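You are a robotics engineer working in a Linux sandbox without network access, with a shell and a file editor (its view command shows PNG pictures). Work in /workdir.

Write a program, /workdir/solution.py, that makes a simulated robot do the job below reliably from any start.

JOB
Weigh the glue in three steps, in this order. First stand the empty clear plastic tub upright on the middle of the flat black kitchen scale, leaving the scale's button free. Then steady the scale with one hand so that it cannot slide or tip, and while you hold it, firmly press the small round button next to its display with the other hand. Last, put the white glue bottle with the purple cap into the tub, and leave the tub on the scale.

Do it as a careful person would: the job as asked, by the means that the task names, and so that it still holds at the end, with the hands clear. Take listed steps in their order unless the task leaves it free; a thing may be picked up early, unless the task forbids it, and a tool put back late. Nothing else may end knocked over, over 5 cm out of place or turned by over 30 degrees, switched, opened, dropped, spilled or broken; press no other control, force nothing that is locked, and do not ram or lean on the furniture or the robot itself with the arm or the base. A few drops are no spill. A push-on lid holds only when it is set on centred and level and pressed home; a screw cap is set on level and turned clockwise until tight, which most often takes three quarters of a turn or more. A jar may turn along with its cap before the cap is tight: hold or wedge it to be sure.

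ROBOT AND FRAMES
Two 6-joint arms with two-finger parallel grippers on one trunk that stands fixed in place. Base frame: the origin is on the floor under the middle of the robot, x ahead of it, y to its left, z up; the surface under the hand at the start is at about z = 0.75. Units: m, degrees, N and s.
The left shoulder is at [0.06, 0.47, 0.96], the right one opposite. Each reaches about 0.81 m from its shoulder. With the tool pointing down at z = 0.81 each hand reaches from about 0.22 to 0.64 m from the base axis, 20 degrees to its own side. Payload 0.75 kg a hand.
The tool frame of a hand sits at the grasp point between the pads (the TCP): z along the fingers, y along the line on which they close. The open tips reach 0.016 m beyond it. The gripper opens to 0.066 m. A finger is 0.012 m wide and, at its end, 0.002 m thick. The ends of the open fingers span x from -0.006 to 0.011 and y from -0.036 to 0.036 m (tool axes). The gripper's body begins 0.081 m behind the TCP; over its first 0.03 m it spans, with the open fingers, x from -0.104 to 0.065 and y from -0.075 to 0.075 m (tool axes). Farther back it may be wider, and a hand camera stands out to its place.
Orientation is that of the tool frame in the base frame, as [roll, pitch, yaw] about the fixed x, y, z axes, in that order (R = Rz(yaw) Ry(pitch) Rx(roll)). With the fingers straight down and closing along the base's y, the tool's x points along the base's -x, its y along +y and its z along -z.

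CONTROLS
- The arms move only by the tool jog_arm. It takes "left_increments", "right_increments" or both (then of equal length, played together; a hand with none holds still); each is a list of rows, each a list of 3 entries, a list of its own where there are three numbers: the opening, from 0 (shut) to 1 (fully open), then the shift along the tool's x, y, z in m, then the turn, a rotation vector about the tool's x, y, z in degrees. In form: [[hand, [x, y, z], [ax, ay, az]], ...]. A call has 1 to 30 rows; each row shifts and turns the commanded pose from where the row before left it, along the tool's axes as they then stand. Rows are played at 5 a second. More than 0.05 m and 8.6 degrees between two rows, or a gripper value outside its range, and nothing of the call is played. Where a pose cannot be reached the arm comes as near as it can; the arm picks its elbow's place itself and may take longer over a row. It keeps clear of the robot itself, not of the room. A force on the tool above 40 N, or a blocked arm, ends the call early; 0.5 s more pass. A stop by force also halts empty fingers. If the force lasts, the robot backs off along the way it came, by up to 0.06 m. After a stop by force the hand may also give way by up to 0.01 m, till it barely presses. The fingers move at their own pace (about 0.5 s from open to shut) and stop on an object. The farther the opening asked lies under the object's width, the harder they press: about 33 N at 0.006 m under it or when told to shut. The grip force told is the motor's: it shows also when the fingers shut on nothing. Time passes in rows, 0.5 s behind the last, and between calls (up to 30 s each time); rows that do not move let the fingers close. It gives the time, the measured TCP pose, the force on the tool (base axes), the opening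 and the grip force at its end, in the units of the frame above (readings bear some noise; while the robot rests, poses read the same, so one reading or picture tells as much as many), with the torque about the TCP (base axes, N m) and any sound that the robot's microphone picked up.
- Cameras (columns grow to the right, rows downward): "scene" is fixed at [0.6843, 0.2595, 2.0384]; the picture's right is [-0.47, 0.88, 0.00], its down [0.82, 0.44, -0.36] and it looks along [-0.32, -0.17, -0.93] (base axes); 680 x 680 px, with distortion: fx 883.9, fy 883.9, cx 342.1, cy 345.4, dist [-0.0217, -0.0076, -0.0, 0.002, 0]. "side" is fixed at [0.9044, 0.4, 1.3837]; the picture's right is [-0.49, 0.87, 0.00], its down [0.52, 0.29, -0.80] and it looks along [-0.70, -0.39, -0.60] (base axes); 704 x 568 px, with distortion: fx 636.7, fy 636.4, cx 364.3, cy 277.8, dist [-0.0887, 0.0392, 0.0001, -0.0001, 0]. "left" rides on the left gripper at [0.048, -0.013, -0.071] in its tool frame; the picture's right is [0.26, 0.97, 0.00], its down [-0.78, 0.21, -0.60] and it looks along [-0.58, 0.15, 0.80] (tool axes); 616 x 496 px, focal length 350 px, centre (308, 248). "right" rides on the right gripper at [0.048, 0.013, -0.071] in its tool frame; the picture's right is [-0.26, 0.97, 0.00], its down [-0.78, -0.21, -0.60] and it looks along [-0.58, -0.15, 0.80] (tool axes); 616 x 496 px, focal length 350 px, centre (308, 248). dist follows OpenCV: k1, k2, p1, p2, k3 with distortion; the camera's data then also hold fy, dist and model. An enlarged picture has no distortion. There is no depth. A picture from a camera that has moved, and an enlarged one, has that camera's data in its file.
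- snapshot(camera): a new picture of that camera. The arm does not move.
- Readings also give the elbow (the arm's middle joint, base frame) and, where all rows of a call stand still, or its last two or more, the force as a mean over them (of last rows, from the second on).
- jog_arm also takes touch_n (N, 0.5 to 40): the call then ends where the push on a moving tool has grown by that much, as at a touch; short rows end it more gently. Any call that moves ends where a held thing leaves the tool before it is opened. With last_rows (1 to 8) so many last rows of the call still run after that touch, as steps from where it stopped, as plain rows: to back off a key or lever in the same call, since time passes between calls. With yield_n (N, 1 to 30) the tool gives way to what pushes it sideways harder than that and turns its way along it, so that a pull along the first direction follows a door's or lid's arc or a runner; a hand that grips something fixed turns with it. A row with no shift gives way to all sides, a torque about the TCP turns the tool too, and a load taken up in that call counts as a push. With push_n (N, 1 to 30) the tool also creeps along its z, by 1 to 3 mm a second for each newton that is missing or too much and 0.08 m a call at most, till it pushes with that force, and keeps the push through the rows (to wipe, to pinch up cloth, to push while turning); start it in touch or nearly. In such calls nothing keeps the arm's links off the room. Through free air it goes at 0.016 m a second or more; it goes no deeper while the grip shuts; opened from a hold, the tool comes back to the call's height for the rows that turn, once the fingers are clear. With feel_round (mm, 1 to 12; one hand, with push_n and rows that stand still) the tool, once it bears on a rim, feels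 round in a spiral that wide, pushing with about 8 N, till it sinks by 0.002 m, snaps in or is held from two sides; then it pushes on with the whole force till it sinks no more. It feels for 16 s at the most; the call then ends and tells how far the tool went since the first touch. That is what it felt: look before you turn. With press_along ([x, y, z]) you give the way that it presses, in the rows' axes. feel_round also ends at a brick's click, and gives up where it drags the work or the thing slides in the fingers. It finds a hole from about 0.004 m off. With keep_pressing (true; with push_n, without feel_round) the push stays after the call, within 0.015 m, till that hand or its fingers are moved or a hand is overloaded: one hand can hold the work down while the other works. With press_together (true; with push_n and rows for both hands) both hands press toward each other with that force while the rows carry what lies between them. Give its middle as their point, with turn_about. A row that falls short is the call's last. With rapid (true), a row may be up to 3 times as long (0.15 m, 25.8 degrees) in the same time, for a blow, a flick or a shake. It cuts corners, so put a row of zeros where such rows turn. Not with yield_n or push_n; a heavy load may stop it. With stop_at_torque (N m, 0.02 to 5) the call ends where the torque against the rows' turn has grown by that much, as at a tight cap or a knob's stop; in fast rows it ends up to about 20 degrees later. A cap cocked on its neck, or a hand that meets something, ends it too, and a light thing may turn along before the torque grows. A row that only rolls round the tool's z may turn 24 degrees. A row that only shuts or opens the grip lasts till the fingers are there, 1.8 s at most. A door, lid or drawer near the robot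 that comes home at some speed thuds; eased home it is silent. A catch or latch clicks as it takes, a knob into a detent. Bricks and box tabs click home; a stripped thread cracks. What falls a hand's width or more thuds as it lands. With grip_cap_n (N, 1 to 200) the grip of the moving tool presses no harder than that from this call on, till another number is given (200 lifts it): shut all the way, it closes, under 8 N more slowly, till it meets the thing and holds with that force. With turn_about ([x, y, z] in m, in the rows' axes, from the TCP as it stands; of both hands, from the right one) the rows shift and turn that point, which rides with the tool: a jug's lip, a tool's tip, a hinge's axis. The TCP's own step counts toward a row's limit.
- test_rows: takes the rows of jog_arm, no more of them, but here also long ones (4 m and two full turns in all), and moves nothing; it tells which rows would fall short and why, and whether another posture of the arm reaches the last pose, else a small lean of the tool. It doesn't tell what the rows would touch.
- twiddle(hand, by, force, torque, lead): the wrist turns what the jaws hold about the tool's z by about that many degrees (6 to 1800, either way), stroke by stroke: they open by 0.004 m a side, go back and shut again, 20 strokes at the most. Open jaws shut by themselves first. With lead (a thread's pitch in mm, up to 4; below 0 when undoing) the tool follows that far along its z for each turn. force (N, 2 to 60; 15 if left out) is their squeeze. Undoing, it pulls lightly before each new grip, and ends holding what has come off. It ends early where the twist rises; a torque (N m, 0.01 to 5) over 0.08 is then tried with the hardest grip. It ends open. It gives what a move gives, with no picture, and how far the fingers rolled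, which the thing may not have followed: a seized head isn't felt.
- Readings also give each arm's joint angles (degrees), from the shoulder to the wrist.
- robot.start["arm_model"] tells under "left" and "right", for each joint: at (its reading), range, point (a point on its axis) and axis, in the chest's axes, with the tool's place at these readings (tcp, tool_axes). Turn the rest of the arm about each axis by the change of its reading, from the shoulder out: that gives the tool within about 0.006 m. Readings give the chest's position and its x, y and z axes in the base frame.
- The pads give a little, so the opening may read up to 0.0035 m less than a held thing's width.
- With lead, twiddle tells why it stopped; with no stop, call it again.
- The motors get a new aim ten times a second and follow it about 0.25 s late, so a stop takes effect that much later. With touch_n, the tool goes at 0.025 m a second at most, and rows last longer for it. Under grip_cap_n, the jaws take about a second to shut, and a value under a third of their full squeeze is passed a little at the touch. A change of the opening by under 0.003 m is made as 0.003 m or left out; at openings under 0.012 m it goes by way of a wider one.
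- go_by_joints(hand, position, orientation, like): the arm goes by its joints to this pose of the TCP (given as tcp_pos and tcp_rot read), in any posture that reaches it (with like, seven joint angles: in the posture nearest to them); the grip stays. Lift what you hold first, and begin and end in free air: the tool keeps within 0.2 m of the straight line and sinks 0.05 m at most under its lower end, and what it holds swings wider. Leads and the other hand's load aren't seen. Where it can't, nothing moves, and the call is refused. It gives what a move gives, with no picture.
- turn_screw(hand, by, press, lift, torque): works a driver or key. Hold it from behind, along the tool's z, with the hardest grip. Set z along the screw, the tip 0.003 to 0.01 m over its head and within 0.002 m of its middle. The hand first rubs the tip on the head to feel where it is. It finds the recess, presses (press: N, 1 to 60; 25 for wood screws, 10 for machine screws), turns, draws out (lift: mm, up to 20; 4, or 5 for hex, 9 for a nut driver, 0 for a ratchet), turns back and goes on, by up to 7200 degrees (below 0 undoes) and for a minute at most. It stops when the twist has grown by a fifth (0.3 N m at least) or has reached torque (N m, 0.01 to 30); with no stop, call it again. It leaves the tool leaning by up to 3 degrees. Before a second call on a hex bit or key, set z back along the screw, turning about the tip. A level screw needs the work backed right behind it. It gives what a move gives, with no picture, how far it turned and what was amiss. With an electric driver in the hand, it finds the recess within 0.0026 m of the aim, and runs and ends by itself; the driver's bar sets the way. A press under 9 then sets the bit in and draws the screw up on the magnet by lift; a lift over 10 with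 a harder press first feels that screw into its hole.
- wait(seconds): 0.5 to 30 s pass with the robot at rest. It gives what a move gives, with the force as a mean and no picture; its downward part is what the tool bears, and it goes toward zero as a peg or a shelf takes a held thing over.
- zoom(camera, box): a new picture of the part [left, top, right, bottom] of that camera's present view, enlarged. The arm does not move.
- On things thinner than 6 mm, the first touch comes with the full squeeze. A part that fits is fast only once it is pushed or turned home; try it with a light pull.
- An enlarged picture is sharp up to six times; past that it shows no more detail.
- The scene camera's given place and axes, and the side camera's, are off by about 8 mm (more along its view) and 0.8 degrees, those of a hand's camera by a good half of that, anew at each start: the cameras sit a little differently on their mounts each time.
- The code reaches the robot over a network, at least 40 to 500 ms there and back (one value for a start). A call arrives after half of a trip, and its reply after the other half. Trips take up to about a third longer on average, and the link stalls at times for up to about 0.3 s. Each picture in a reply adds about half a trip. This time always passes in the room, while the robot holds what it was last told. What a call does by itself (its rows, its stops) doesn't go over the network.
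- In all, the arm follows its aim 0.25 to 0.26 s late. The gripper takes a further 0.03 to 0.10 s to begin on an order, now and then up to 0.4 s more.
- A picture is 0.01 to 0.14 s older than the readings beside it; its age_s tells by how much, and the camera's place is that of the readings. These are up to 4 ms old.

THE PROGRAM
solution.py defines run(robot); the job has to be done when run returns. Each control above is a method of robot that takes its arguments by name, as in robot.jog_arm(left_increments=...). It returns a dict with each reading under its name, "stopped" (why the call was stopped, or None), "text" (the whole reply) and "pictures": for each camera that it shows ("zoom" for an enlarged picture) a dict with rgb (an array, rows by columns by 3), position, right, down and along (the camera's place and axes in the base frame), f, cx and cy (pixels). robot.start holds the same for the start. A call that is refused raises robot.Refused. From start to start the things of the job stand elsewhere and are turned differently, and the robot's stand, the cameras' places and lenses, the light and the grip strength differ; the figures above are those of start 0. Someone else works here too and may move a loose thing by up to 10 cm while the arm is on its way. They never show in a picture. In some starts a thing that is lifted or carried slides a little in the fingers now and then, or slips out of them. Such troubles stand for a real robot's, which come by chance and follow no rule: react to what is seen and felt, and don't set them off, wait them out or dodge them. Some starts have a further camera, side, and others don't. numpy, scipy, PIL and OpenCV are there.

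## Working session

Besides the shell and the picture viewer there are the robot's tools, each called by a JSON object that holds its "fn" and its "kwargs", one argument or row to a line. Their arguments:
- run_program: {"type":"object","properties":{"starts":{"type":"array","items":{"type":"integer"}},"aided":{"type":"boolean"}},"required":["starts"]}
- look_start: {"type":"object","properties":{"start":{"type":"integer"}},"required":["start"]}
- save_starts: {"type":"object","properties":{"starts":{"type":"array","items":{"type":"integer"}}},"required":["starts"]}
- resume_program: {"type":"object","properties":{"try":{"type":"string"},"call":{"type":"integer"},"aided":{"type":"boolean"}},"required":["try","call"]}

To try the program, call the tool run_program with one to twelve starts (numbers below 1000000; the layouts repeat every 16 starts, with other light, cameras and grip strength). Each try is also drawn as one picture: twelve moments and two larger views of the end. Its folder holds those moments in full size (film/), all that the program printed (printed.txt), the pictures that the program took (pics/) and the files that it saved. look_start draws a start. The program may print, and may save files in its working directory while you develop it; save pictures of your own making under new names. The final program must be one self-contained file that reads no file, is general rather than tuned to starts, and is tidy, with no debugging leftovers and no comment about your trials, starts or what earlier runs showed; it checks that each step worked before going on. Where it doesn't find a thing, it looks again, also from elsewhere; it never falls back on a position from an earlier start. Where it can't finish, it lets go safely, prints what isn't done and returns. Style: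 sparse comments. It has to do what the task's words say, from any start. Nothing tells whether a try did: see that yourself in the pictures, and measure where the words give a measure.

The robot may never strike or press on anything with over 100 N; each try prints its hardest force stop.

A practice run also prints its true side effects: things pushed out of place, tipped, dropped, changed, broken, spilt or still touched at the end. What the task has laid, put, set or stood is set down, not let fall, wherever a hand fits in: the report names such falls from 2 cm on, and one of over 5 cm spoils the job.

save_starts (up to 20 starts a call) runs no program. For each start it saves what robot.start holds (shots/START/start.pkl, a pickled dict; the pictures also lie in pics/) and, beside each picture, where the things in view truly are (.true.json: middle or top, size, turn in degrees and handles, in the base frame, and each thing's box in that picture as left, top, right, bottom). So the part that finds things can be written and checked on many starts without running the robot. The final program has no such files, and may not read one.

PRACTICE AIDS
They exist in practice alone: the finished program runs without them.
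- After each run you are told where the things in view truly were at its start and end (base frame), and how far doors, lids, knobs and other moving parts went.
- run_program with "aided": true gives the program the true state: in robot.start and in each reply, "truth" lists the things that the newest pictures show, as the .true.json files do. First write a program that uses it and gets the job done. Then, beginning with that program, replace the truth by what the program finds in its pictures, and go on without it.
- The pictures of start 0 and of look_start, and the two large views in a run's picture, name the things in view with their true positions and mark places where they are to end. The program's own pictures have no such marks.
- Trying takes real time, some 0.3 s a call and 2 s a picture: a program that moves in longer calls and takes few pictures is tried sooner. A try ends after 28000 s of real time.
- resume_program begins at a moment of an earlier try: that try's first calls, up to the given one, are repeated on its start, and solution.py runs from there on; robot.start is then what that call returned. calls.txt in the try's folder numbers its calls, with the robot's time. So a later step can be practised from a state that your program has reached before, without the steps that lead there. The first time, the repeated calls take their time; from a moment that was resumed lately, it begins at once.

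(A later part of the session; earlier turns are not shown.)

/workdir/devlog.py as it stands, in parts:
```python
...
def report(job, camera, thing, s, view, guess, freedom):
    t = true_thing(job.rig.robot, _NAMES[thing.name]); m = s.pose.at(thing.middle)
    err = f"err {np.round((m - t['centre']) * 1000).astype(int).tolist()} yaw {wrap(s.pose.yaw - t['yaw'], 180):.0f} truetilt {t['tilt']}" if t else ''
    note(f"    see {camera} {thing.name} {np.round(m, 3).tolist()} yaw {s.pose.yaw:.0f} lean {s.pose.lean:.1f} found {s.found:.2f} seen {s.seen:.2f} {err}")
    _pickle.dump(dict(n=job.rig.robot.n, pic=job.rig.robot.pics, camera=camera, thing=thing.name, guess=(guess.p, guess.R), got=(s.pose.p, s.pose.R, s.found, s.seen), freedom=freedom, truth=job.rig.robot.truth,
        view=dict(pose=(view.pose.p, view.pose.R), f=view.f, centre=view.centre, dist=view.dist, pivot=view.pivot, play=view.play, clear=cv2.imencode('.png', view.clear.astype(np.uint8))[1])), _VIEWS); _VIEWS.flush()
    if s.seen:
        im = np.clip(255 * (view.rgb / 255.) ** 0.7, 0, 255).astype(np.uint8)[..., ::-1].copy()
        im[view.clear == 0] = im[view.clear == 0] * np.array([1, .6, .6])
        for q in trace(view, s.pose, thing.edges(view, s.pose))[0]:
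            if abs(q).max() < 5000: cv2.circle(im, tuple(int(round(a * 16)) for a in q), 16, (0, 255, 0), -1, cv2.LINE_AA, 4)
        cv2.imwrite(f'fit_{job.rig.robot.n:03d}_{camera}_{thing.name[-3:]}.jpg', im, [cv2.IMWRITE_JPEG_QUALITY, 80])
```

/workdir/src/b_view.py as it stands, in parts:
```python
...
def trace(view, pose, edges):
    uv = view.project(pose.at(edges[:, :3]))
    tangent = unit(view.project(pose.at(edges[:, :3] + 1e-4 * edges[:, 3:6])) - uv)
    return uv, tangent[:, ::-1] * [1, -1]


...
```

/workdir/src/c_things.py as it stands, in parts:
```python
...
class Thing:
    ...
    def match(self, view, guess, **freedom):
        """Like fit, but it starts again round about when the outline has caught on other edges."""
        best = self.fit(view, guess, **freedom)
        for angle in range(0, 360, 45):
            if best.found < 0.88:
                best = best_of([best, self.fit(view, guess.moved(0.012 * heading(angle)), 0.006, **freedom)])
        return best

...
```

{"fn": "run_program", "kwargs": {
  "starts": [0,2,3,5,6,7,8,9,10,11],
  "aided": true
}}

```text
start 0: the program ran to its end; ended at 195 s after 123 calls; force stops 0; side effects: none; picture: runs/011_start0/film.png
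truly, at the start (base frame, m): scrap tub middle [0.39, 0.328, 0.785], turned -180.0 degrees; kitchen scale pan top [0.389, -0.01, 0.768], turned -46.0 degrees; kitchen scale middle [0.376, -0.022, 0.759], turned -46.0 degrees; kitchen scale tare button middle [0.352, -0.121, 0.769], slid to -0.0 (shut 0.0, open 0.002); glue bottle middle [0.367, -0.275, 0.837], turned 103.0 degrees; foam flower middle [0.756, -0.067, 0.791], turned 90.0 degrees; foam flower middle [0.759, -0.146, 0.791], turned 90.0 degrees; foam tulip middle [0.771, -0.095, 0.807], turned 90.0 degrees; foam offcut middle [0.628, 0.133, 0.789], turned 2.0 degrees; foam offcut middle [0.672, 0.128, 0.823], turned 94.0 degrees; foam flower middle [0.761, -0.224, 0.791], turned 90.0 degrees; foam offcut middle [0.681, 0.122, 0.806], turned 67.0 degrees; foam flower middle [0.785, -0.016, 0.791], turned 90.0 degrees
truly, at the end (base frame, m): scrap tub middle [0.39, -0.008, 0.803], turned -46.0 degrees; kitchen scale pan top [0.389, -0.01, 0.768], turned -46.0 degrees; kitchen scale middle [0.376, -0.022, 0.759], turned -46.0 degrees; kitchen scale tare button middle [0.352, -0.121, 0.769], slid to -0.0 (shut 0.0, open 0.002); glue bottle middle [0.376, 0.01, 0.859], turned 169.0 degrees; unpainted foam flower head middle [0.47, 0.711, 0.759], turned 104.0 degrees; pencil middle [0.45, -0.84, 0.754], turned 96.0 degrees; wooden box lid middle [0.65, -0.526, 0.819], turned to -0.0 degrees (shut 0.0, open 100.0)
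truly, parts that move: kitchen scale tare button slides from 0 (shut) to 2 (open) mm: -0 at the start, -0 to 2 on the way, -0 at the end; wooden box lid turns from 0 (shut) to 100 (open) degrees: -0 at the start, -0 to -0 on the way, -0 at the end
Done.

start 2: the program ran to its end; ended at 253 s after 133 calls; force stops 0; side effects: none; picture: runs/011_start2/film.png
truly, at the start (base frame, m): scrap tub middle [0.347, 0.333, 0.785], turned 33.0 degrees; kitchen scale pan top [0.371, 0.01, 0.768], turned -72.0 degrees; kitchen scale middle [0.354, 0.004, 0.759], turned -72.0 degrees; kitchen scale tare button middle [0.29, -0.075, 0.769], slid to -0.0 (shut 0.0, open 0.002); glue bottle middle [0.498, -0.24, 0.837], turned -115.0 degrees; foam offcut middle [0.629, 0.251, 0.819], turned 96.0 degrees; foam offcut middle [0.628, 0.133, 0.789], turned 3.0 degrees; foam offcut middle [0.654, 0.229, 0.81], turned 144.0 degrees; foam offcut middle [0.672, 0.129, 0.823], turned 94.0 degrees
truly, at the end (base frame, m): scrap tub middle [0.373, 0.012, 0.803], turned -72.0 degrees; kitchen scale pan top [0.371, 0.01, 0.768], turned -71.0 degrees; kitchen scale middle [0.354, 0.004, 0.759], turned -71.0 degrees; kitchen scale tare button middle [0.29, -0.076, 0.769], slid to -0.0 (shut 0.0, open 0.002); glue bottle middle [0.367, 0.008, 0.859], turned -130.0 degrees; pot of red poster paint middle [0.3, 0.71, 0.771], turned 90.0 degrees; pot of green poster paint middle [0.3, 0.8, 0.771], turned 90.0 degrees; unpainted foam flower head middle [0.469, 0.711, 0.759], turned 104.0 degrees; flat paint brush middle [0.375, 0.79, 0.755], turned 92.0 degrees; unpainted foam flower head middle [0.469, 0.81, 0.759], turned 74.0 degrees; tumbler middle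 [0.31, 0.91, 0.796], turned 90.0 degrees; pencil middle [0.45, -0.84, 0.754], turned 96.0 degrees; foam stem middle [0.546, 0.791, 0.755], turned 90.0 degrees; wooden box lid middle [0.65, -0.526, 0.819], turned to -0.0 degrees (shut 0.0, open 100.0)
truly, parts that move: kitchen scale tare button slides from 0 (shut) to 2 (open) mm: -0 at the start, -0 to 2 on the way, -0 at the end; wooden box lid turns from 0 (shut) to 100 (open) degrees: -0 at the start, -0 to -0 on the way, -0 at the end
Starting the step again: the right hand does not see the scale.
Done.

start 3: the program ran to its end; ended at 320 s after 208 calls; force stops 0; side effects: glue bottle was dropped, not set down; glue bottle was let fall 8 cm into its place; picture: runs/011_start3/film.png
truly, at the start (base frame, m): scrap tub middle [0.432, 0.276, 0.785], turned 50.0 degrees; kitchen scale pan top [0.416, -0.01, 0.768], turned -114.0 degrees; kitchen scale middle [0.4, -0.003, 0.759], turned -114.0 degrees; kitchen scale tare button middle [0.299, -0.019, 0.769], slid to -0.0 (shut 0.0, open 0.002); glue bottle middle [0.443, -0.348, 0.837], turned -144.0 degrees; foam offcut middle [0.679, 0.251, 0.819], turned 96.0 degrees; foam offcut middle [0.678, 0.133, 0.789], turned 2.0 degrees
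truly, at the end (base frame, m): scrap tub middle [0.419, -0.001, 0.803], turned 68.0 degrees; kitchen scale middle [0.4, -0.003, 0.759], turned -114.0 degrees; kitchen scale tare button middle [0.299, -0.018, 0.769], slid to -0.0 (shut 0.0, open 0.002); glue bottle middle [0.415, 0.048, 0.829], turned -157.0 degrees; pot of red poster paint middle [0.35, 0.71, 0.771], turned 90.0 degrees; flat paint brush middle [0.425, 0.79, 0.755], turned 92.0 degrees; unpainted foam flower head middle [0.52, 0.711, 0.759], turned 104.0 degrees; unpainted foam flower head middle [0.519, 0.81, 0.759], turned 74.0 degrees; pencil middle [0.5, -0.84, 0.754], turned 96.0 degrees
truly, parts that move: kitchen scale tare button slides from 0 (shut) to 2 (open) mm: -0 at the start, -0 to 2 on the way, -0 at the end; wooden box lid turns from 0 (shut) to 100 (open) degrees: -0 at the start, -0 to -0 on the way, -0 at the end
Starting the step again: the tub is not where it was.
Starting the step again: the glue bottle is not to be seen.
Starting the step again: the glue bottle is not to be seen.
Starting the step again: the glue bottle is not to be seen.
Starting the step again: the glue bottle is not to be seen.
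Not done.

start 5: the program ran to its end; ended at 200 s after 141 calls; force stops 0; side effects: scale was pushed out of place; picture: runs/011_start5/film.png
truly, at the start (base frame, m): scrap tub middle [0.313, 0.2, 0.785], turned 164.0 degrees; kitchen scale pan top [0.418, 0.0, 0.768], turned -90.0 degrees; kitchen scale middle [0.4, 0.0, 0.759], turned -90.0 degrees; kitchen scale tare button middle [0.314, -0.055, 0.769], slid to -0.0 (shut 0.0, open 0.002); glue bottle middle [0.331, -0.2, 0.837], turned -85.0 degrees; foam flower middle [0.759, -0.145, 0.791], turned 90.0 degrees; foam flower middle [0.756, -0.067, 0.791], turned 90.0 degrees; foam tulip middle [0.771, -0.095, 0.807], turned 90.0 degrees; foam offcut middle [0.628, 0.133, 0.789], turned 3.0 degrees; foam offcut middle [0.672, 0.129, 0.823], turned 94.0 degrees; foam flower middle [0.761, -0.223, 0.791], turned 90.0 degrees; foam offcut middle [0.681, 0.122, 0.806], turned 67.0 degrees; foam flower middle [0.785, -0.016, 0.791], turned 90.0 degrees
truly, at the end (base frame, m): scrap tub middle [0.454, -0.18, 0.803], turned 94.0 degrees; kitchen scale pan top [0.449, -0.178, 0.768], turned -86.0 degrees; kitchen scale middle [0.431, -0.18, 0.759], turned -86.0 degrees; kitchen scale tare button middle [0.35, -0.241, 0.769], slid to -0.0 (shut 0.0, open 0.002); glue bottle middle [0.453, -0.182, 0.859], turned -86.0 degrees; pencil middle [0.45, -0.84, 0.754], turned 96.0 degrees; wooden box lid middle [0.65, -0.526, 0.819], turned to -0.0 degrees (shut 0.0, open 100.0); foam sheet offcut middle [0.624, 0.482, 0.766], turned 102.0 degrees
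truly, parts that move: kitchen scale tare button slides from 0 (shut) to 2 (open) mm: -0 at the start, -0 to 2 on the way, -0 at the end; wooden box lid turns from 0 (shut) to 100 (open) degrees: -0 at the start, -0 to -0 on the way, -0 at the end
Starting the step again: the scale is not where it was.
Starting the step again: the scale is not where it was.
Starting the step again: the tub is not where it was.
Done.

start 6: the program ran to its end; ended at 179 s after 132 calls; force stops 0; side effects: none; picture: runs/011_start6/film.png
truly, at the start (base frame, m): scrap tub middle [0.378, 0.343, 0.785], turned 110.0 degrees; kitchen scale pan top [0.412, 0.016, 0.768], turned -89.0 degrees; kitchen scale middle [0.394, 0.016, 0.759], turned -89.0 degrees; kitchen scale tare button middle [0.309, -0.041, 0.769], slid to -0.0 (shut 0.0, open 0.002); glue bottle middle [0.468, -0.146, 0.837], turned 28.0 degrees; foam offcut middle [0.629, 0.301, 0.819], turned 96.0 degrees; foam flower middle [0.759, -0.096, 0.791], turned 90.0 degrees; foam offcut middle [0.628, 0.183, 0.789], turned 2.0 degrees; foam flower middle [0.756, -0.017, 0.791], turned 90.0 degrees; foam offcut middle [0.654, 0.278, 0.81], turned 144.0 degrees; foam tulip middle [0.771, -0.045, 0.807], turned 90.0 degrees; foam offcut middle [0.672, 0.178, 0.823], turned 94.0 degrees; foam flower middle [0.761, -0.174, 0.791], turned 90.0 degrees; foam offcut middle [0.642, 0.367, 0.786], turned 65.0 degrees; foam offcut middle [0.681, 0.172, 0.806], turned 67.0 degrees
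truly, at the end (base frame, m): scrap tub middle [0.378, 0.343, 0.785], turned 110.0 degrees; kitchen scale pan top [0.412, 0.016, 0.768], turned -89.0 degrees; kitchen scale middle [0.394, 0.016, 0.759], turned -89.0 degrees; kitchen scale tare button middle [0.309, -0.041, 0.769], slid to -0.0 (shut 0.0, open 0.002); glue bottle middle [0.468, -0.146, 0.837], turned 28.0 degrees; pencil middle [0.45, -0.79, 0.754], turned 96.0 degrees; pen pot middle [0.32, -0.91, 0.799], turned 90.0 degrees
truly, parts that move: kitchen scale tare button slides from 0 (shut) to 2 (open) mm: -0 at the start, -0 to -0 on the way, -0 at the end; wooden box lid turns from 0 (shut) to 100 (open) degrees: -0 at the start, -0 to -0 on the way, -0 at the end
Starting the step again: the scale was moved.
Starting the step again: the scale was moved.
Starting the step again: the scale was moved.
Starting the step again: the scale was moved.
Starting the step again: the scale was moved.
Starting the step again: the scale was moved.
Starting the step again: the scale was moved.
Starting the step again: the scale was moved.
Not done.

start 7: the program ran to its end; ended at 172 s after 128 calls; force stops 0; side effects: none; picture: runs/011_start7/film.png
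truly, at the start (base frame, m): scrap tub middle [0.384, 0.287, 0.785], turned -2.0 degrees; kitchen scale pan top [0.408, 0.068, 0.768], turned -103.0 degrees; kitchen scale middle [0.39, 0.072, 0.759], turned -103.0 degrees; kitchen scale tare button middle [0.294, 0.038, 0.769], slid to -0.0 (shut 0.0, open 0.002); glue bottle middle [0.351, -0.273, 0.837], turned 123.0 degrees; foam offcut middle [0.679, 0.301, 0.819], turned 96.0 degrees; foam offcut middle [0.678, 0.183, 0.789], turned 2.0 degrees; foam offcut middle [0.704, 0.278, 0.81], turned 144.0 degrees; foam offcut middle [0.722, 0.178, 0.823], turned 94.0 degrees; foam flower middle [0.809, -0.096, 0.791], turned 90.0 degrees; foam flower middle [0.806, -0.017, 0.791], turned 90.0 degrees
truly, at the end (base frame, m): scrap tub middle [0.409, 0.068, 0.803], turned -103.0 degrees; kitchen scale pan top [0.408, 0.068, 0.768], turned -103.0 degrees; kitchen scale middle [0.39, 0.072, 0.759], turned -103.0 degrees; kitchen scale tare button middle [0.294, 0.038, 0.769], slid to -0.0 (shut 0.0, open 0.002); glue bottle middle [0.407, 0.067, 0.859], turned -164.0 degrees; pot of red poster paint middle [0.35, 0.76, 0.771], turned 90.0 degrees; pot of green poster paint middle [0.35, 0.85, 0.771], turned 90.0 degrees; unpainted foam flower head middle [0.52, 0.761, 0.759], turned 104.0 degrees; pencil middle [0.5, -0.79, 0.754], turned 96.0 degrees; flat paint brush middle [0.425, 0.84, 0.755], turned 92.0 degrees; pen pot middle [0.37, -0.91, 0.799], turned 90.0 degrees
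truly, parts that move: kitchen scale tare button slides from 0 (shut) to 2 (open) mm: -0 at the start, -0 to 2 on the way, -0 at the end; wooden box lid turns from 0 (shut) to 100 (open) degrees: -0 at the start, -0 to -0 on the way, -0 at the end
Done.

start 8: the program ran to its end; ended at 183 s after 141 calls; force stops 0; side effects: none; picture: runs/011_start8/film.png
truly, at the start (base frame, m): scrap tub middle [0.418, 0.25, 0.785], turned -27.0 degrees; kitchen scale pan top [0.448, -0.06, 0.768], turned -112.0 degrees; kitchen scale middle [0.431, -0.053, 0.759], turned -112.0 degrees; kitchen scale tare button middle [0.331, -0.071, 0.769], slid to -0.0 (shut 0.0, open 0.002); glue bottle middle [0.42, -0.311, 0.837], turned 93.0 degrees; foam offcut middle [0.679, 0.251, 0.819], turned 96.0 degrees
truly, at the end (base frame, m): scrap tub middle [0.446, -0.058, 0.803], turned -112.0 degrees; kitchen scale pan top [0.448, -0.06, 0.768], turned -113.0 degrees; kitchen scale middle [0.431, -0.053, 0.759], turned -113.0 degrees; kitchen scale tare button middle [0.33, -0.07, 0.769], slid to -0.0 (shut 0.0, open 0.002); glue bottle middle [0.443, -0.051, 0.859], turned 171.0 degrees; pencil middle [0.5, -0.84, 0.754], turned 96.0 degrees
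truly, parts that move: kitchen scale tare button slides from 0 (shut) to 2 (open) mm: -0 at the start, -0 to 2 on the way, -0 at the end; wooden box lid turns from 0 (shut) to 100 (open) degrees: -0 at the start, -0 to -0 on the way, -0 at the end
Starting the step again: something is in the way at the tub.
Done.

start 9: the program ran to its end; ended at 196 s after 118 calls; force stops 0; side effects: none; picture: runs/011_start9/film.png
truly, at the start (base frame, m): scrap tub middle [0.324, 0.277, 0.785], turned -3.0 degrees; kitchen scale pan top [0.363, -0.043, 0.768], turned -111.0 degrees; kitchen scale middle [0.346, -0.037, 0.759], turned -111.0 degrees; kitchen scale tare button middle [0.246, -0.058, 0.769], slid to -0.0 (shut 0.0, open 0.002); glue bottle middle [0.42, -0.223, 0.837], turned 169.0 degrees; foam offcut middle [0.629, 0.251, 0.819], turned 96.0 degrees; foam offcut middle [0.628, 0.133, 0.789], turned 2.0 degrees; foam offcut middle [0.654, 0.228, 0.81], turned 144.0 degrees; foam offcut middle [0.672, 0.128, 0.823], turned 94.0 degrees; foam offcut middle [0.642, 0.317, 0.786], turned 65.0 degrees; foam offcut middle [0.681, 0.122, 0.806], turned 67.0 degrees; foam flower middle [0.759, -0.146, 0.791], turned 90.0 degrees; foam flower middle [0.756, -0.067, 0.791], turned 90.0 degrees; foam bar middle [0.681, 0.328, 0.795], turned 29.0 degrees; foam tulip middle [0.771, -0.095, 0.807], turned 90.0 degrees; foam offcut middle [0.728, 0.257, 0.828], turned 121.0 degrees
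truly, at the end (base frame, m): scrap tub middle [0.366, -0.055, 0.803], turned -111.0 degrees; kitchen scale pan top [0.363, -0.044, 0.768], turned -111.0 degrees; kitchen scale middle [0.346, -0.037, 0.759], turned -111.0 degrees; kitchen scale tare button middle [0.246, -0.058, 0.769], slid to -0.0 (shut 0.0, open 0.002); glue bottle middle [0.368, -0.058, 0.859], turned -154.0 degrees; pot of red poster paint middle [0.3, 0.71, 0.771], turned 90.0 degrees; pot of green poster paint middle [0.3, 0.8, 0.771], turned 90.0 degrees; unpainted foam flower head middle [0.47, 0.711, 0.759], turned 104.0 degrees; flat paint brush middle [0.375, 0.79, 0.755], turned 92.0 degrees; unpainted foam flower head middle [0.469, 0.81, 0.759], turned 74.0 degrees; pencil middle [0.45, -0.84, 0.754], turned 96.0 degrees; wooden box lid middle [0.65, -0.526, 0.819], turned to -0.0 degrees (shut 0.0, open 100.0); foam stem middle [0.547, 0.79, 0.755], turned 90.0 degrees
truly, parts that move: kitchen scale tare button slides from 0 (shut) to 2 (open) mm: -0 at the start, -0 to 2 on the way, -0 at the end; wooden box lid turns from 0 (shut) to 100 (open) degrees: -0 at the start, -0 to -0 on the way, -0 at the end
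Starting the step again: the scale is not where it was.
Done.

start 10: the program ran to its end; ended at 196 s after 140 calls; force stops 0; side effects: none; picture: runs/011_start10/film.png
truly, at the start (base frame, m): scrap tub middle [0.366, 0.33, 0.785], turned -18.0 degrees; kitchen scale pan top [0.445, -0.035, 0.768], turned -95.0 degrees; kitchen scale middle [0.427, -0.034, 0.759], turned -95.0 degrees; kitchen scale tare button middle [0.336, -0.081, 0.769], slid to -0.0 (shut 0.0, open 0.002); glue bottle middle [0.255, -0.251, 0.837], turned -80.0 degrees; foam offcut middle [0.629, 0.251, 0.819], turned 96.0 degrees; foam offcut middle [0.628, 0.133, 0.789], turned 3.0 degrees; foam offcut middle [0.654, 0.229, 0.81], turned 144.0 degrees; foam offcut middle [0.672, 0.129, 0.823], turned 94.0 degrees; foam offcut middle [0.642, 0.317, 0.786], turned 65.0 degrees; foam offcut middle [0.681, 0.122, 0.806], turned 67.0 degrees; foam bar middle [0.681, 0.328, 0.795], turned 29.0 degrees; foam scrap middle [0.689, 0.307, 0.793], turned 102.0 degrees; foam offcut middle [0.728, 0.257, 0.828], turned 121.0 degrees; foam offcut middle [0.73, 0.238, 0.806], turned 101.0 degrees; foam offcut middle [0.742, 0.248, 0.79], turned 55.0 degrees
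truly, at the end (base frame, m): scrap tub middle [0.444, -0.032, 0.803], turned 84.0 degrees; kitchen scale pan top [0.445, -0.035, 0.768], turned -96.0 degrees; kitchen scale middle [0.427, -0.034, 0.759], turned -96.0 degrees; kitchen scale tare button middle [0.336, -0.08, 0.769], slid to -0.0 (shut 0.0, open 0.002); glue bottle middle [0.44, -0.031, 0.859], turned -120.0 degrees; pot of red poster paint middle [0.3, 0.71, 0.771], turned 90.0 degrees; pencil middle [0.45, -0.84, 0.754], turned 96.0 degrees; wooden box lid middle [0.65, -0.526, 0.819], turned to -0.0 degrees (shut 0.0, open 100.0)
truly, parts that move: kitchen scale tare button slides from 0 (shut) to 2 (open) mm: -0 at the start, -0 to 2 on the way, -0 at the end; wooden box lid turns from 0 (shut) to 100 (open) degrees: -0 at the start, -0 to -0 on the way, -0 at the end
Starting the step again: the right arm did not get through: stopped in row 4 (right hand): the held thing left the tool; the commanded pose is now the measured one.
Done.

start 11: the program ran to its end; ended at 187 s after 141 calls; force stops 0; side effects: none; picture: runs/011_start11/film.png
truly, at the start (base frame, m): scrap tub middle [0.362, 0.358, 0.785], turned -122.0 degrees; kitchen scale pan top [0.37, 0.071, 0.768], turned -101.0 degrees; kitchen scale middle [0.352, 0.074, 0.759], turned -101.0 degrees; kitchen scale tare button middle [0.257, 0.036, 0.769], slid to -0.0 (shut 0.0, open 0.002); glue bottle middle [0.387, -0.247, 0.837], turned 165.0 degrees; foam offcut middle [0.628, 0.133, 0.789], turned 2.0 degrees; foam offcut middle [0.672, 0.128, 0.823], turned 94.0 degrees; foam offcut middle [0.681, 0.122, 0.806], turned 67.0 degrees; foam flower middle [0.756, -0.067, 0.791], turned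 90.0 degrees; foam offcut middle [0.629, 0.251, 0.819], turned 96.0 degrees; foam tulip middle [0.771, -0.095, 0.807], turned 90.0 degrees; foam flower middle [0.759, -0.146, 0.791], turned 90.0 degrees; foam flower middle [0.785, -0.016, 0.791], turned 90.0 degrees; foam offcut middle [0.654, 0.228, 0.81], turned 144.0 degrees
truly, at the end (base frame, m): scrap tub middle [0.372, 0.075, 0.803], turned 80.0 degrees; kitchen scale pan top [0.37, 0.07, 0.768], turned -101.0 degrees; kitchen scale middle [0.352, 0.074, 0.759], turned -101.0 degrees; kitchen scale tare button middle [0.257, 0.036, 0.769], slid to -0.0 (shut 0.0, open 0.002); glue bottle middle [0.366, 0.08, 0.859], turned -161.0 degrees; pencil middle [0.45, -0.84, 0.754], turned 96.0 degrees; wooden box lid middle [0.65, -0.526, 0.819], turned to -0.0 degrees (shut 0.0, open 100.0)
truly, parts that move: kitchen scale tare button slides from 0 (shut) to 2 (open) mm: -0 at the start, -0 to 2 on the way, -0 at the end; wooden box lid turns from 0 (shut) to 100 (open) degrees: -0 at the start, -0 to -0 on the way, -0 at the end
Starting the step again: the tub is not where it was.
Done.
```

```bash
cd /workdir; cat > tr.py <<'E'
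import sys,re
# tr.py run [from_call to_call] [-a]: compact trace
run=sys.argv[1]; args=[a for a in sys.argv[2:] if not a.startswith('-')]
lo,hi=(int(args[0]),int(args[1])) if args else (0,9999)
full='-a' in sys.argv; n=0
for l in open(f'runs/{run}/trace.txt'):
    m=re.match(r'  #(\d+)',l)
    if m: n=int(m.group(1))
    if not lo<=n<=hi or l.startswith('        miss') and '-m' not in sys.argv: continue
    if m and (' pic' in l or not full): continue
    if 'see scene' in l and '-s' not in sys.argv: continue
    l=l.rstrip().replace(', ',' ').replace('glue bottle','bot').replace(' truetilt ',' tt').replace('    see ',f' {n} ').replace('found ','f').replace('seen ','s').replace('the force on the tool changed by as much as was asked; the command','touch').replace('[0.','[.').replace(' 0.',' .').replace('-0.','-.')
    print(l[:150])
E
python tr.py 011_start5 0 90 -a -s | head -90
```

```text
  #1  l11 t 2.8 [.2986 .599 1.0721] F[-9.8 -5.1 -7.2] o0.0661
mount [.0447 -.0144 -.0708] .9352
  #3  r13 t 6.8 [.3008 -.6007 1.0735] F[-8.3 5.1 -7.3] o0.0661
mount [.0424 .0127 -.0633] .9648
 6 scene scale [.4 .011 .746] yaw -90 lean .0 f0.90 s1.00 err [0 11 -13] yaw -0 tt0
 7 scene tub [.308 .213 .786] yaw 164 lean .0 f0.96 s1.00 err [-5 13 1] yaw 0 tt0
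 8 scene bot [.322 -.183 .846] yaw 95 lean .0 f0.83 s1.00 err [-9 17 9] yaw 0 tt0
  #9  l15 t 13.0 [.3527 .1684 .8952] F[-10.4 8.2 1.5] o0.0661
  #10  r18 t 17.6 [.2431 -.0318 .8905] F[-2.9 -13.1 .2] o0.0661
 11 left scale [.373 .009 .731] yaw -98 lean 6.0 f0.95 s0.88 err [-27 9 -28] yaw -8 tt0
 12 right scale [.404 -.005 .756] yaw -89 lean 1.7 f0.88 s0.92 err [4 -5 -3] yaw 1 tt0
  #13  l4 t 19.6 [.352 .1951 .947] F[-1.3 1.1 -9.7] o0.0661
  #14  l15 t 23.4 [.3009 .6007 1.0736] F[-9.7 -4.9 -9.0] o0.0661
  #15  r3 t 24.6 [.2164 -.0427 .9364] F[1.4 .8 -8.6] o0.0661
  #16  r15 t 28.5 [.3031 -.6004 1.0735] F[-7.8 5.3 -8.3] o0.0661
 17 scene scale [.4 .011 .746] yaw -90 lean .0 f0.92 s1.00 err [0 11 -13] yaw -0 tt0
 18 side scale [.396 -.002 .763] yaw -90 lean .0 f0.95 s1.00 err [-4 -2 4] yaw 0 tt0
bearings left [-5.7 2.1 8.1] [.0072 -.0014 .0131]
bearings right [1.7195 -.2872 -1.4101] [-.0072 .0014 .0011]
 20 scene scale [.398 -.004 .758] yaw -90 lean .0 f0.90 s1.00 err [-2 -4 -1] yaw -0 tt0
 21 scene tub [.306 .199 .798] yaw 164 lean .0 f0.96 s1.00 err [-7 -1 13] yaw 0 tt0
 22 scene bot [.331 -.208 .833] yaw 90 lean .0 f0.72 s1.00 err [0 -8 -4] yaw -5 tt0
tub on scale [-.2023 -.0934 .0145] -105.666
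plan .5442 left [.0 .06 .056] [-16.5 10.0 7.0] [-90.8 9.9 7.0]
  #23  r15 t 34.5 [.3489 -.2367 .9936] F[-9.6 -6.4 -.9] o0.0661
  #24  l2 t 35.7 [.3019 .6028 1.0754] F[1.4 1.4 4.7] o0.0531
  #25  l13 t 39.2 [.2621 .1409 .8964] F[-4.8 11.6 .2] o0.0531
 26 left tub [.335 .195 .803] yaw 166 lean 3.7 f0.97 s0.70 err [22 -5 18] yaw 2 tt0
  #27  l3 t 40.8 [.2991 .1346 .8533] F[2.0 -4.5 5.4] o0.0531
  #28  l1 t 41.6 [.2995 .1376 .852] F[7.0 -14.5 -3.4] o0.0531
  #29  l1 t 42.5 [.2989 .1358 .8586] F[3.3 -2.9 -6.1] o0.0531
 30 left tub [.33 .192 .8] yaw 165 lean 3.5 f0.92 s0.49 err [17 -8 15] yaw 1 tt0
  #31  l1 t 43.5 [.2994 .137 .8539] F[.4 -2.3 5.1] o0.0531
  #32  l4 touch_n=10 t 46.0 [.3057 .1349 .805] F[.7 -3.1 6.2] o0.0531
 33 left tub [.32 .192 .803] yaw 164 lean 3.6 f0.77 s0.40 err [7 -8 18] yaw 0 tt0
  #34  l2 t 47.4 [.2952 .1361 .8115] F[7.0 -13.4 -5.1] o0.0531
  #35  l2 t 48.8 [.2948 .1361 .812] F[3.5 -6.7 .0] o0.0041
  #36  l1 t 49.6 [.2945 .1363 .8295] F[-1.3 3.4 -10.0] o0.0035
 37 left tub [.34 .194 .821] yaw 71 lean .5 f0.03 s0.17 err [29 -3 23] yaw 87 tt5
  #38  l14 t 53.3 [.357 .0063 .8267] F[-12.8 23.9 .4] o0.0041
  #39  l2 t 54.3 [.3517 -.0001 .827] F[7.5 -8.3 -3.2] o0.0038
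 40 right scale [.387 -.007 .763] yaw -89 lean .8 f0.25 s0.76 err [-43 166 4] yaw -5 tt0
TROUBLE the scale is not where it was
  #41  r15 t 58.4 [.3085 -.6016 1.0731] F[-7.4 4.2 -7.5] o0.0661
  #42  l1 t 59.2 [.349 -.0026 .8248] F[-10.6 21.8 4.7] o0.0038
  #43  l8 touch_n=6 t 60.6 [.3512 -.0051 .8202] F[-4.2 8.2 -2.2] o0.0038 STOP in row 3 (left hand): touched pose now lies on the
  #44  l7 touch_n=6 t 61.8 [.3521 -.005 .8203] F[-4.9 7.4 -2.8] o0.0038 STOP in row 2 (left hand): touched pose now lies on the
  #45  l2 t 63.2 [.3514 -.0033 .8202] F[-2.6 5.2 -.6] o0.0531
  #46  l4 t 64.6 [.3458 .0027 .8897] F[4.9 -9.9 -5.6] o0.0531
  #47  l16 t 68.7 [.2952 .6038 1.0581] F[-8.6 -5.5 -8.0] o0.0531
  #48  l2 t 69.7 [.2959 .6056 1.0587] F[-8.5 -6.0 -8.1] o0.0661
 50 scene scale [.429 -.184 .761] yaw -85 lean .0 f0.75 s0.97 err [-3 -4 2] yaw -0 tt0
 51 scene tub [.401 -.007 .798] yaw 88 lean .0 f0.92 s1.00 err [-8 -2 13] yaw -0 tt0
 52 scene bot [.301 -.257 .844] yaw 96 lean .0 f0.74 s1.00 err [-5 -4 7] yaw -2 tt0
tub on scale [-.1795 -.0122 .0112] 173.1532
plan .7763 right [-.09 .0 .056] [-2.0 .0 7.0] [4.8 -.0 7.0]
  #53  l15 t 76.1 [.3191 .0264 .9801] F[-8.0 14.7 -5.1] o0.0661
  #54  r2 t 77.3 [.3086 -.6019 1.0734] F[3.9 -1.3 4.1] o0.0531
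  #55  r14 t 81.0 [.4018 -.1128 .906] F[-11.1 -11.7 -.9] o0.0531
  #56  r1 t 81.9 [.4042 -.1082 .9111] F[.1 -.3 -7.6] o0.0531
 57 right tub [.396 -.004 .792] yaw 89 lean .2 f0.97 s0.25 err [-13 1 7] yaw 1 tt0
  #58  r3 t 83.3 [.4038 -.0987 .8661] F[1.7 1.2 5.1] o0.0531
 59 right tub [.397 -.005 .791] yaw 89 lean .3 f0.94 s0.27 err [-12 0 6] yaw 1 tt0
  #60  r1 t 84.3 [.403 -.098 .8617] F[3.0 1.2 6.4] o0.0531
  #61  r5 touch_n=10 t 87.0 [.4021 -.0956 .8101] F[2.1 .6 5.0] o0.0531
 62 right tub [.402 -.005 .794] yaw 89 lean .3 f0.69 s0.30 err [-7 0 9] yaw 1 tt0
  #63  r1 t 88.1 [.4074 -.097 .8111] F[-11.9 -11.5 1.5] o0.0531
  #64  r2 t 89.5 [.4081 -.0963 .812] F[-4.9 -3.5 3.8] o0.0046
  #65  r2 t 90.5 [.4062 -.0964 .8372] F[1.3 1.9 -9.1] o0.0038
 66 right tub [.4 -.005 .82] yaw 89 lean .4 f0.00 s0.00 err [-8 2 19] yaw 0 tt6
  #67  r10 t 93.3 [.4603 -.2735 .8471] F[-13.4 -5.9 -.2] o0.0032
 68 left scale [.423 -.176 .771] yaw -90 lean .5 f0.32 s0.70 err [-9 5 12] yaw -5 tt0
TROUBLE the scale is not where it was
  #69  l15 t 97.5 [.2936 .6031 1.056] F[-9.2 -5.1 -9.2] o0.0661
  #70  r1 t 98.3 [.4597 -.2744 .8444] F[2.0 1.0 5.4] o0.0032
  #71  r9 touch_n=6 t 100.2 [.4619 -.2726 .8265] F[4.4 1.0 1.7] o0.0041 STOP in row 5 (right hand): touched pose now lies on the
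  #72  r6 touch_n=6 t 101.4 [.4617 -.2723 .8266] F[-4.1 -2.2 -1.5] o0.0041 STOP in row 2 (right hand): touched pose now lies on the
  #73  r2 t 103.2 [.4616 -.2723 .8267] F[5.0 1.2 -.4] o0.0531
  #74  r3 t 104.4 [.4634 -.2793 .8924] F[-.8 2.2 -9.0] o0.0531
  #75  r11 t 107.4 [.3041 -.6009 1.0817] F[2.7 -.9 -7.2] o0.0531
  #76  r2 t 108.6 [.3033 -.6023 1.0827] F[3.0 -2.1 -6.7] o0.0661
 78 scene scale [.429 -.185 .761] yaw -85 lean .0 f0.92 s0.66 err [-3 -4 2] yaw -0 tt0
 79 scene tub [.447 -.183 .813] yaw 94 lean .0 f0.75 s1.00 err [-8 -2 10] yaw 0 tt0
 80 scene bot [.301 -.257 .844] yaw 96 lean .0 f0.73 s1.00 err [-5 -4 7] yaw -2 tt0
tub on scale [-.0005 .0185 .0263] 179.4407
press plan 36.8883
  #81  l2 t 112.9 [.2939 .6043 1.0567] F[-1.7 -2.0 -1.5] o0.0
  #82  l19 t 117.7 [.3267 -.081 .8028] F[-9.4 19.5 1.8] o0.0
  #83  l2 t 118.8 [.3235 -.0845 .8052] F[5.4 -8.7 -6.1] o0.0
  #84  l2 t 119.8 [.3246 -.0889 .8206] F[.4 -2.8 -7.9] o0.0
```

View /workdir/runs/011_start5/film.png

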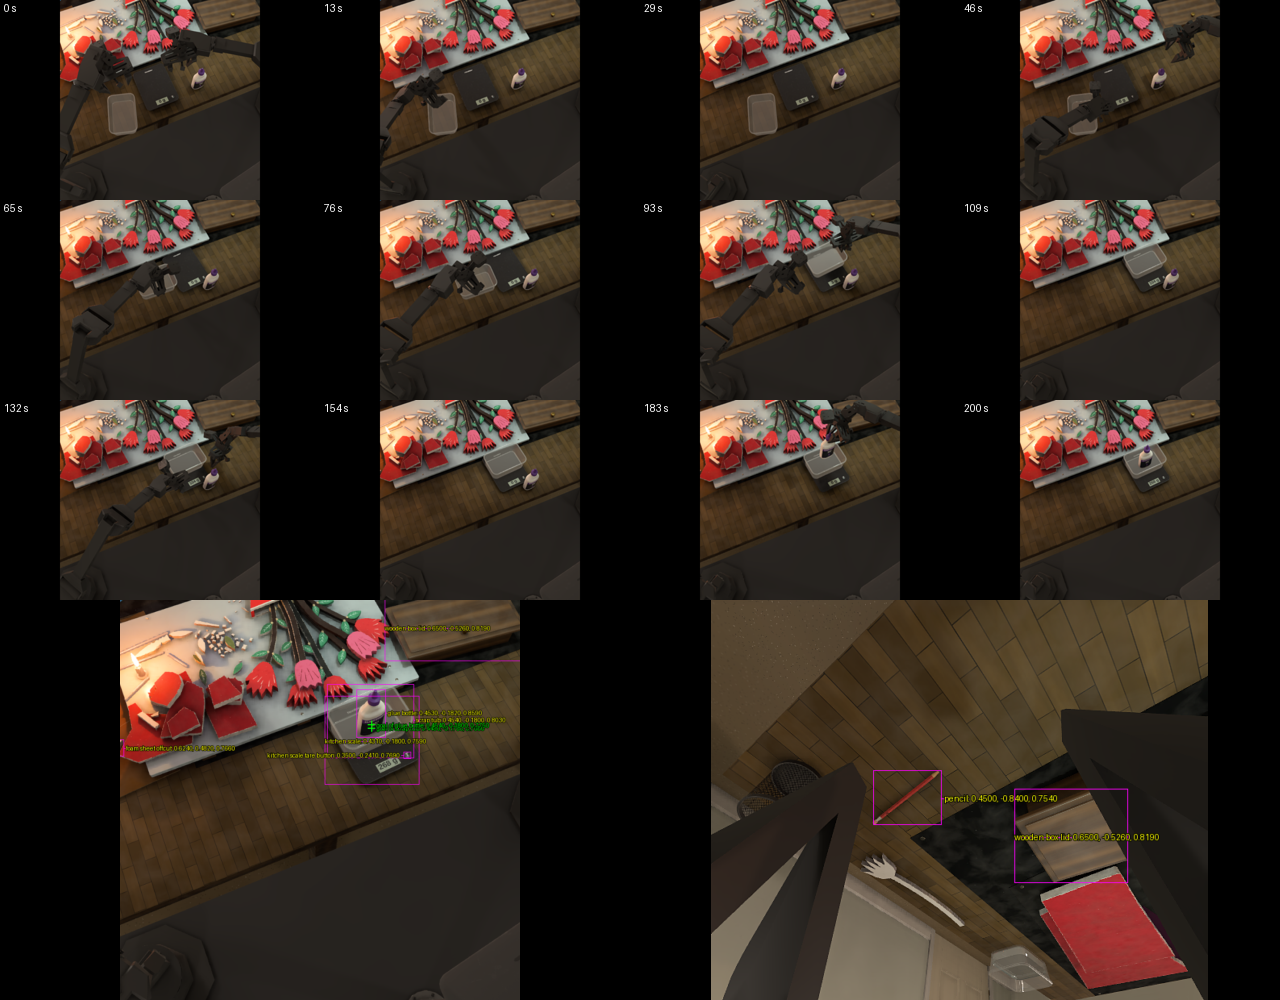

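```bash
cd /workdir; echo 3; python tr.py 011_start3 95 135 -a | head -50; echo 10; python tr.py 011_start10 92 118 -a | head -40
```

```text
3
  #95  r1 t 136.9 [.4346 -.3662 .9258] F[10.0 .2 -7.6] o0.0659
  #96  r1 t 137.8 [.4345 -.366 .934] F[13.0 -2.4 -3.1] o0.0659
 97 right bot [.444 -.343 .84] yaw 36 lean 1.1 f0.80 s0.68 err [1 5 3] yaw -0 tt0
  #98  r1 t 139.3 [.4347 -.3624 .932] F[1.2 -.4 6.4] o0.0659
  #99  r5 touch_n=10 t 141.9 [.4441 -.3414 .8871] F[1.7 -1.1 6.7] o0.0659
 100 right bot [.444 -.344 .84] yaw 37 lean 1.2 f0.72 s0.70 err [1 4 3] yaw 1 tt0
  #101  r1 t 143.4 [.4456 -.3442 .8864] F[-12.6 .7 .1] o0.0659
  #102  r2 t 144.9 [.4461 -.3443 .8868] F[-10.0 -.8 .4] o0.0316
  #103  r5 t 146.6 [.4456 -.3449 .9978] F[1.3 .1 -11.4] o0.0281
 104 right bot [.443 -.345 .948] yaw 44 lean 3.5 f0.68 s0.53 err [0 2 2] yaw 2 tt3
  #105  r17 t 151.4 [.4228 -.0102 .9961] F[-12.8 -17.9 -8.6] o0.0281
  #106  r1 t 152.2 [.4236 -.0097 .9961] F[10.0 14.1 -1.7] o0.0281
  #107  r1 t 153.1 [.4245 -.012 .9989] F[16.2 21.6 .9] o0.0281
 108 left tub [.426 -.014 .796] yaw 66 lean 1.1 f0.53 s0.76 err [8 -4 -7] yaw 0 tt0
TROUBLE the tub is not where it was
  #109  r1 t 154.3 [.4245 -.0124 .9963] F[11.0 15.9 2.3] o0.0281
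  #110  r28 touch_n=6 t 156.6 [.4241 -.0143 .9851] F[-12.1 -14.1 -8.3] o0.0281 STOP in row 3 (right hand): touched pose now lies on the
  #111  r27 touch_n=6 t 158.2 [.4235 -.0145 .979] F[-10.0 -12.2 -7.9] o0.0281 STOP in row 1 (right hand): touched pose now lies on the
  #112  r26 touch_n=6 t 159.6 [.4252 -.0131 .9742] F[-.2 -.3 -2.4] o0.0281 STOP in row 1 (right hand): touched pose now lies on the
  #113  r2 t 160.9 [.4256 -.0133 .9744] F[-1.7 -2.7 -2.7] o0.0531
  #114  r17 t 165.3 [.3012 -.6004 1.0699] F[-8.8 6.2 -7.4] o0.0531
  #115  r2 t 166.6 [.3016 -.6013 1.07] F[-6.7 4.0 -5.1] o0.0659
  #116  l15 t 170.5 [.2986 .6014 1.0725] F[-8.8 -5.6 -9.3] o0.0657
  #122  r10 t 175.7 [.2673 -.3375 1.0076] F[-.3 -.6 6.4] o0.0659
  #124  r9 t 178.7 [.3023 -.5964 1.0698] F[-8.7 4.3 -7.3] o0.0659
  #125  l10 t 181.7 [.2678 .3372 1.0122] F[.1 .2 8.8] o0.0657
  #127  l9 t 184.7 [.3034 .5962 1.072] F[-9.2 -5.3 -9.9] o0.0657
  #128  r12 t 188.0 [.307 -.1281 1.0013] F[-7.5 -10.7 -3.7] o0.0659
  #130  r12 t 191.8 [.3035 -.5953 1.0689] F[-8.8 5.2 -7.7] o0.0659
  #131  l12 t 195.2 [.3077 .1276 1.001] F[-8.8 10.8 -5.1] o0.0657
  #133  l12 t 198.8 [.3066 .5953 1.072] F[-10.8 -4.0 -10.7] o0.0657
  #134  r6 t 201.0 [.2107 -.4608 1.0514] F[5.7 -1.6 7.3] o0.0659
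10
  #92  r1 t 133.7 [.2069 -.2483 .9779] F[1.1 -.3 -8.2] o0.066
 93 right bot [.253 -.243 .835] yaw 100 lean 1.6 f0.88 s0.65 err [-2 8 -2] yaw -0 tt0
  #94  r3 t 135.1 [.229 -.2396 .933] F[-.8 2.9 7.1] o0.066
 95 right bot [.252 -.245 .835] yaw 101 lean 1.7 f0.81 s0.70 err [-3 6 -2] yaw 1 tt0
  #96  r1 t 136.3 [.2309 -.24 .9282] F[-1.3 1.7 8.3] o0.066
  #97  r4 touch_n=10 t 138.8 [.2523 -.2467 .8861] F[.2 4.3 7.7] o0.066
 98 right bot [.251 -.247 .835] yaw 102 lean 2.1 f0.74 s0.70 err [-4 4 -2] yaw 2 tt0
  #99  r1 t 140.1 [.2545 -.2469 .8892] F[3.1 13.5 -2.7] o0.066
  #100  r2 t 141.5 [.255 -.2468 .8926] F[3.0 12.0 2.7] o0.0292
  #101  r5 t 143.5 [.2545 -.2472 .9776] F[.1 .3 .7] o0.0 STOP in row 4 (right hand): the held thing left the tool; the commanded pose is now the measu
TROUBLE the right arm did not get through: stopped in row 4 (right hand): the held thing left the tool; the commanded pose is now the measured one
  #102  l17 t 147.7 [.2965 .5987 1.0765] F[-8.7 -5.3 -9.4] o0.0656
  #103  r10 t 150.5 [.3034 -.5979 1.0739] F[-9.8 5.4 -8.9] o0.0
  #104  r2 t 152.4 [.3032 -.5993 1.0745] F[-.7 .3 -.1] o0.066
tub on scale [-.004 .0161 .0254] -.1109
bottle in tub [.2408 -.171 -.0227] .0007
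plan .4493 right [.0 .0 .139] [100.0 30.0 -.0] [54.4 30.0 -.0]
  #109  l13 t 158.2 [.3196 .1264 1.0291] F[-8.8 11.2 -3.9] o0.0656
  #110  r17 t 162.5 [.2596 -.3077 .9701] F[-10.6 -4.8 -3.9] o0.066
 111 right bot [.25 -.254 .834] yaw 98 lean 1.0 f0.88 s0.74 err [-1 -1 -3] yaw 0 tt0
  #112  r3 t 163.9 [.2564 -.2747 .9305] F[2.8 -.9 7.2] o0.066
 113 right bot [.25 -.254 .833] yaw 97 lean 1.0 f0.86 s0.69 err [-1 -1 -4] yaw -1 tt0
  #114  r1 t 165.0 [.2554 -.2727 .9238] F[2.4 -.6 7.9] o0.066
  #115  r4 touch_n=10 t 167.4 [.2493 -.2527 .8837] F[3.5 -.4 8.1] o0.066
 116 right bot [.25 -.255 .834] yaw 96 lean .8 f0.74 s0.73 err [-1 -2 -3] yaw -2 tt0
  #117  r1 t 168.7 [.2501 -.2522 .8865] F[10.8 7.9 -1.7] o0.066
  #118  r2 t 170.1 [.2502 -.2523 .8867] F[10.1 6.2 .1] o0.0284
```

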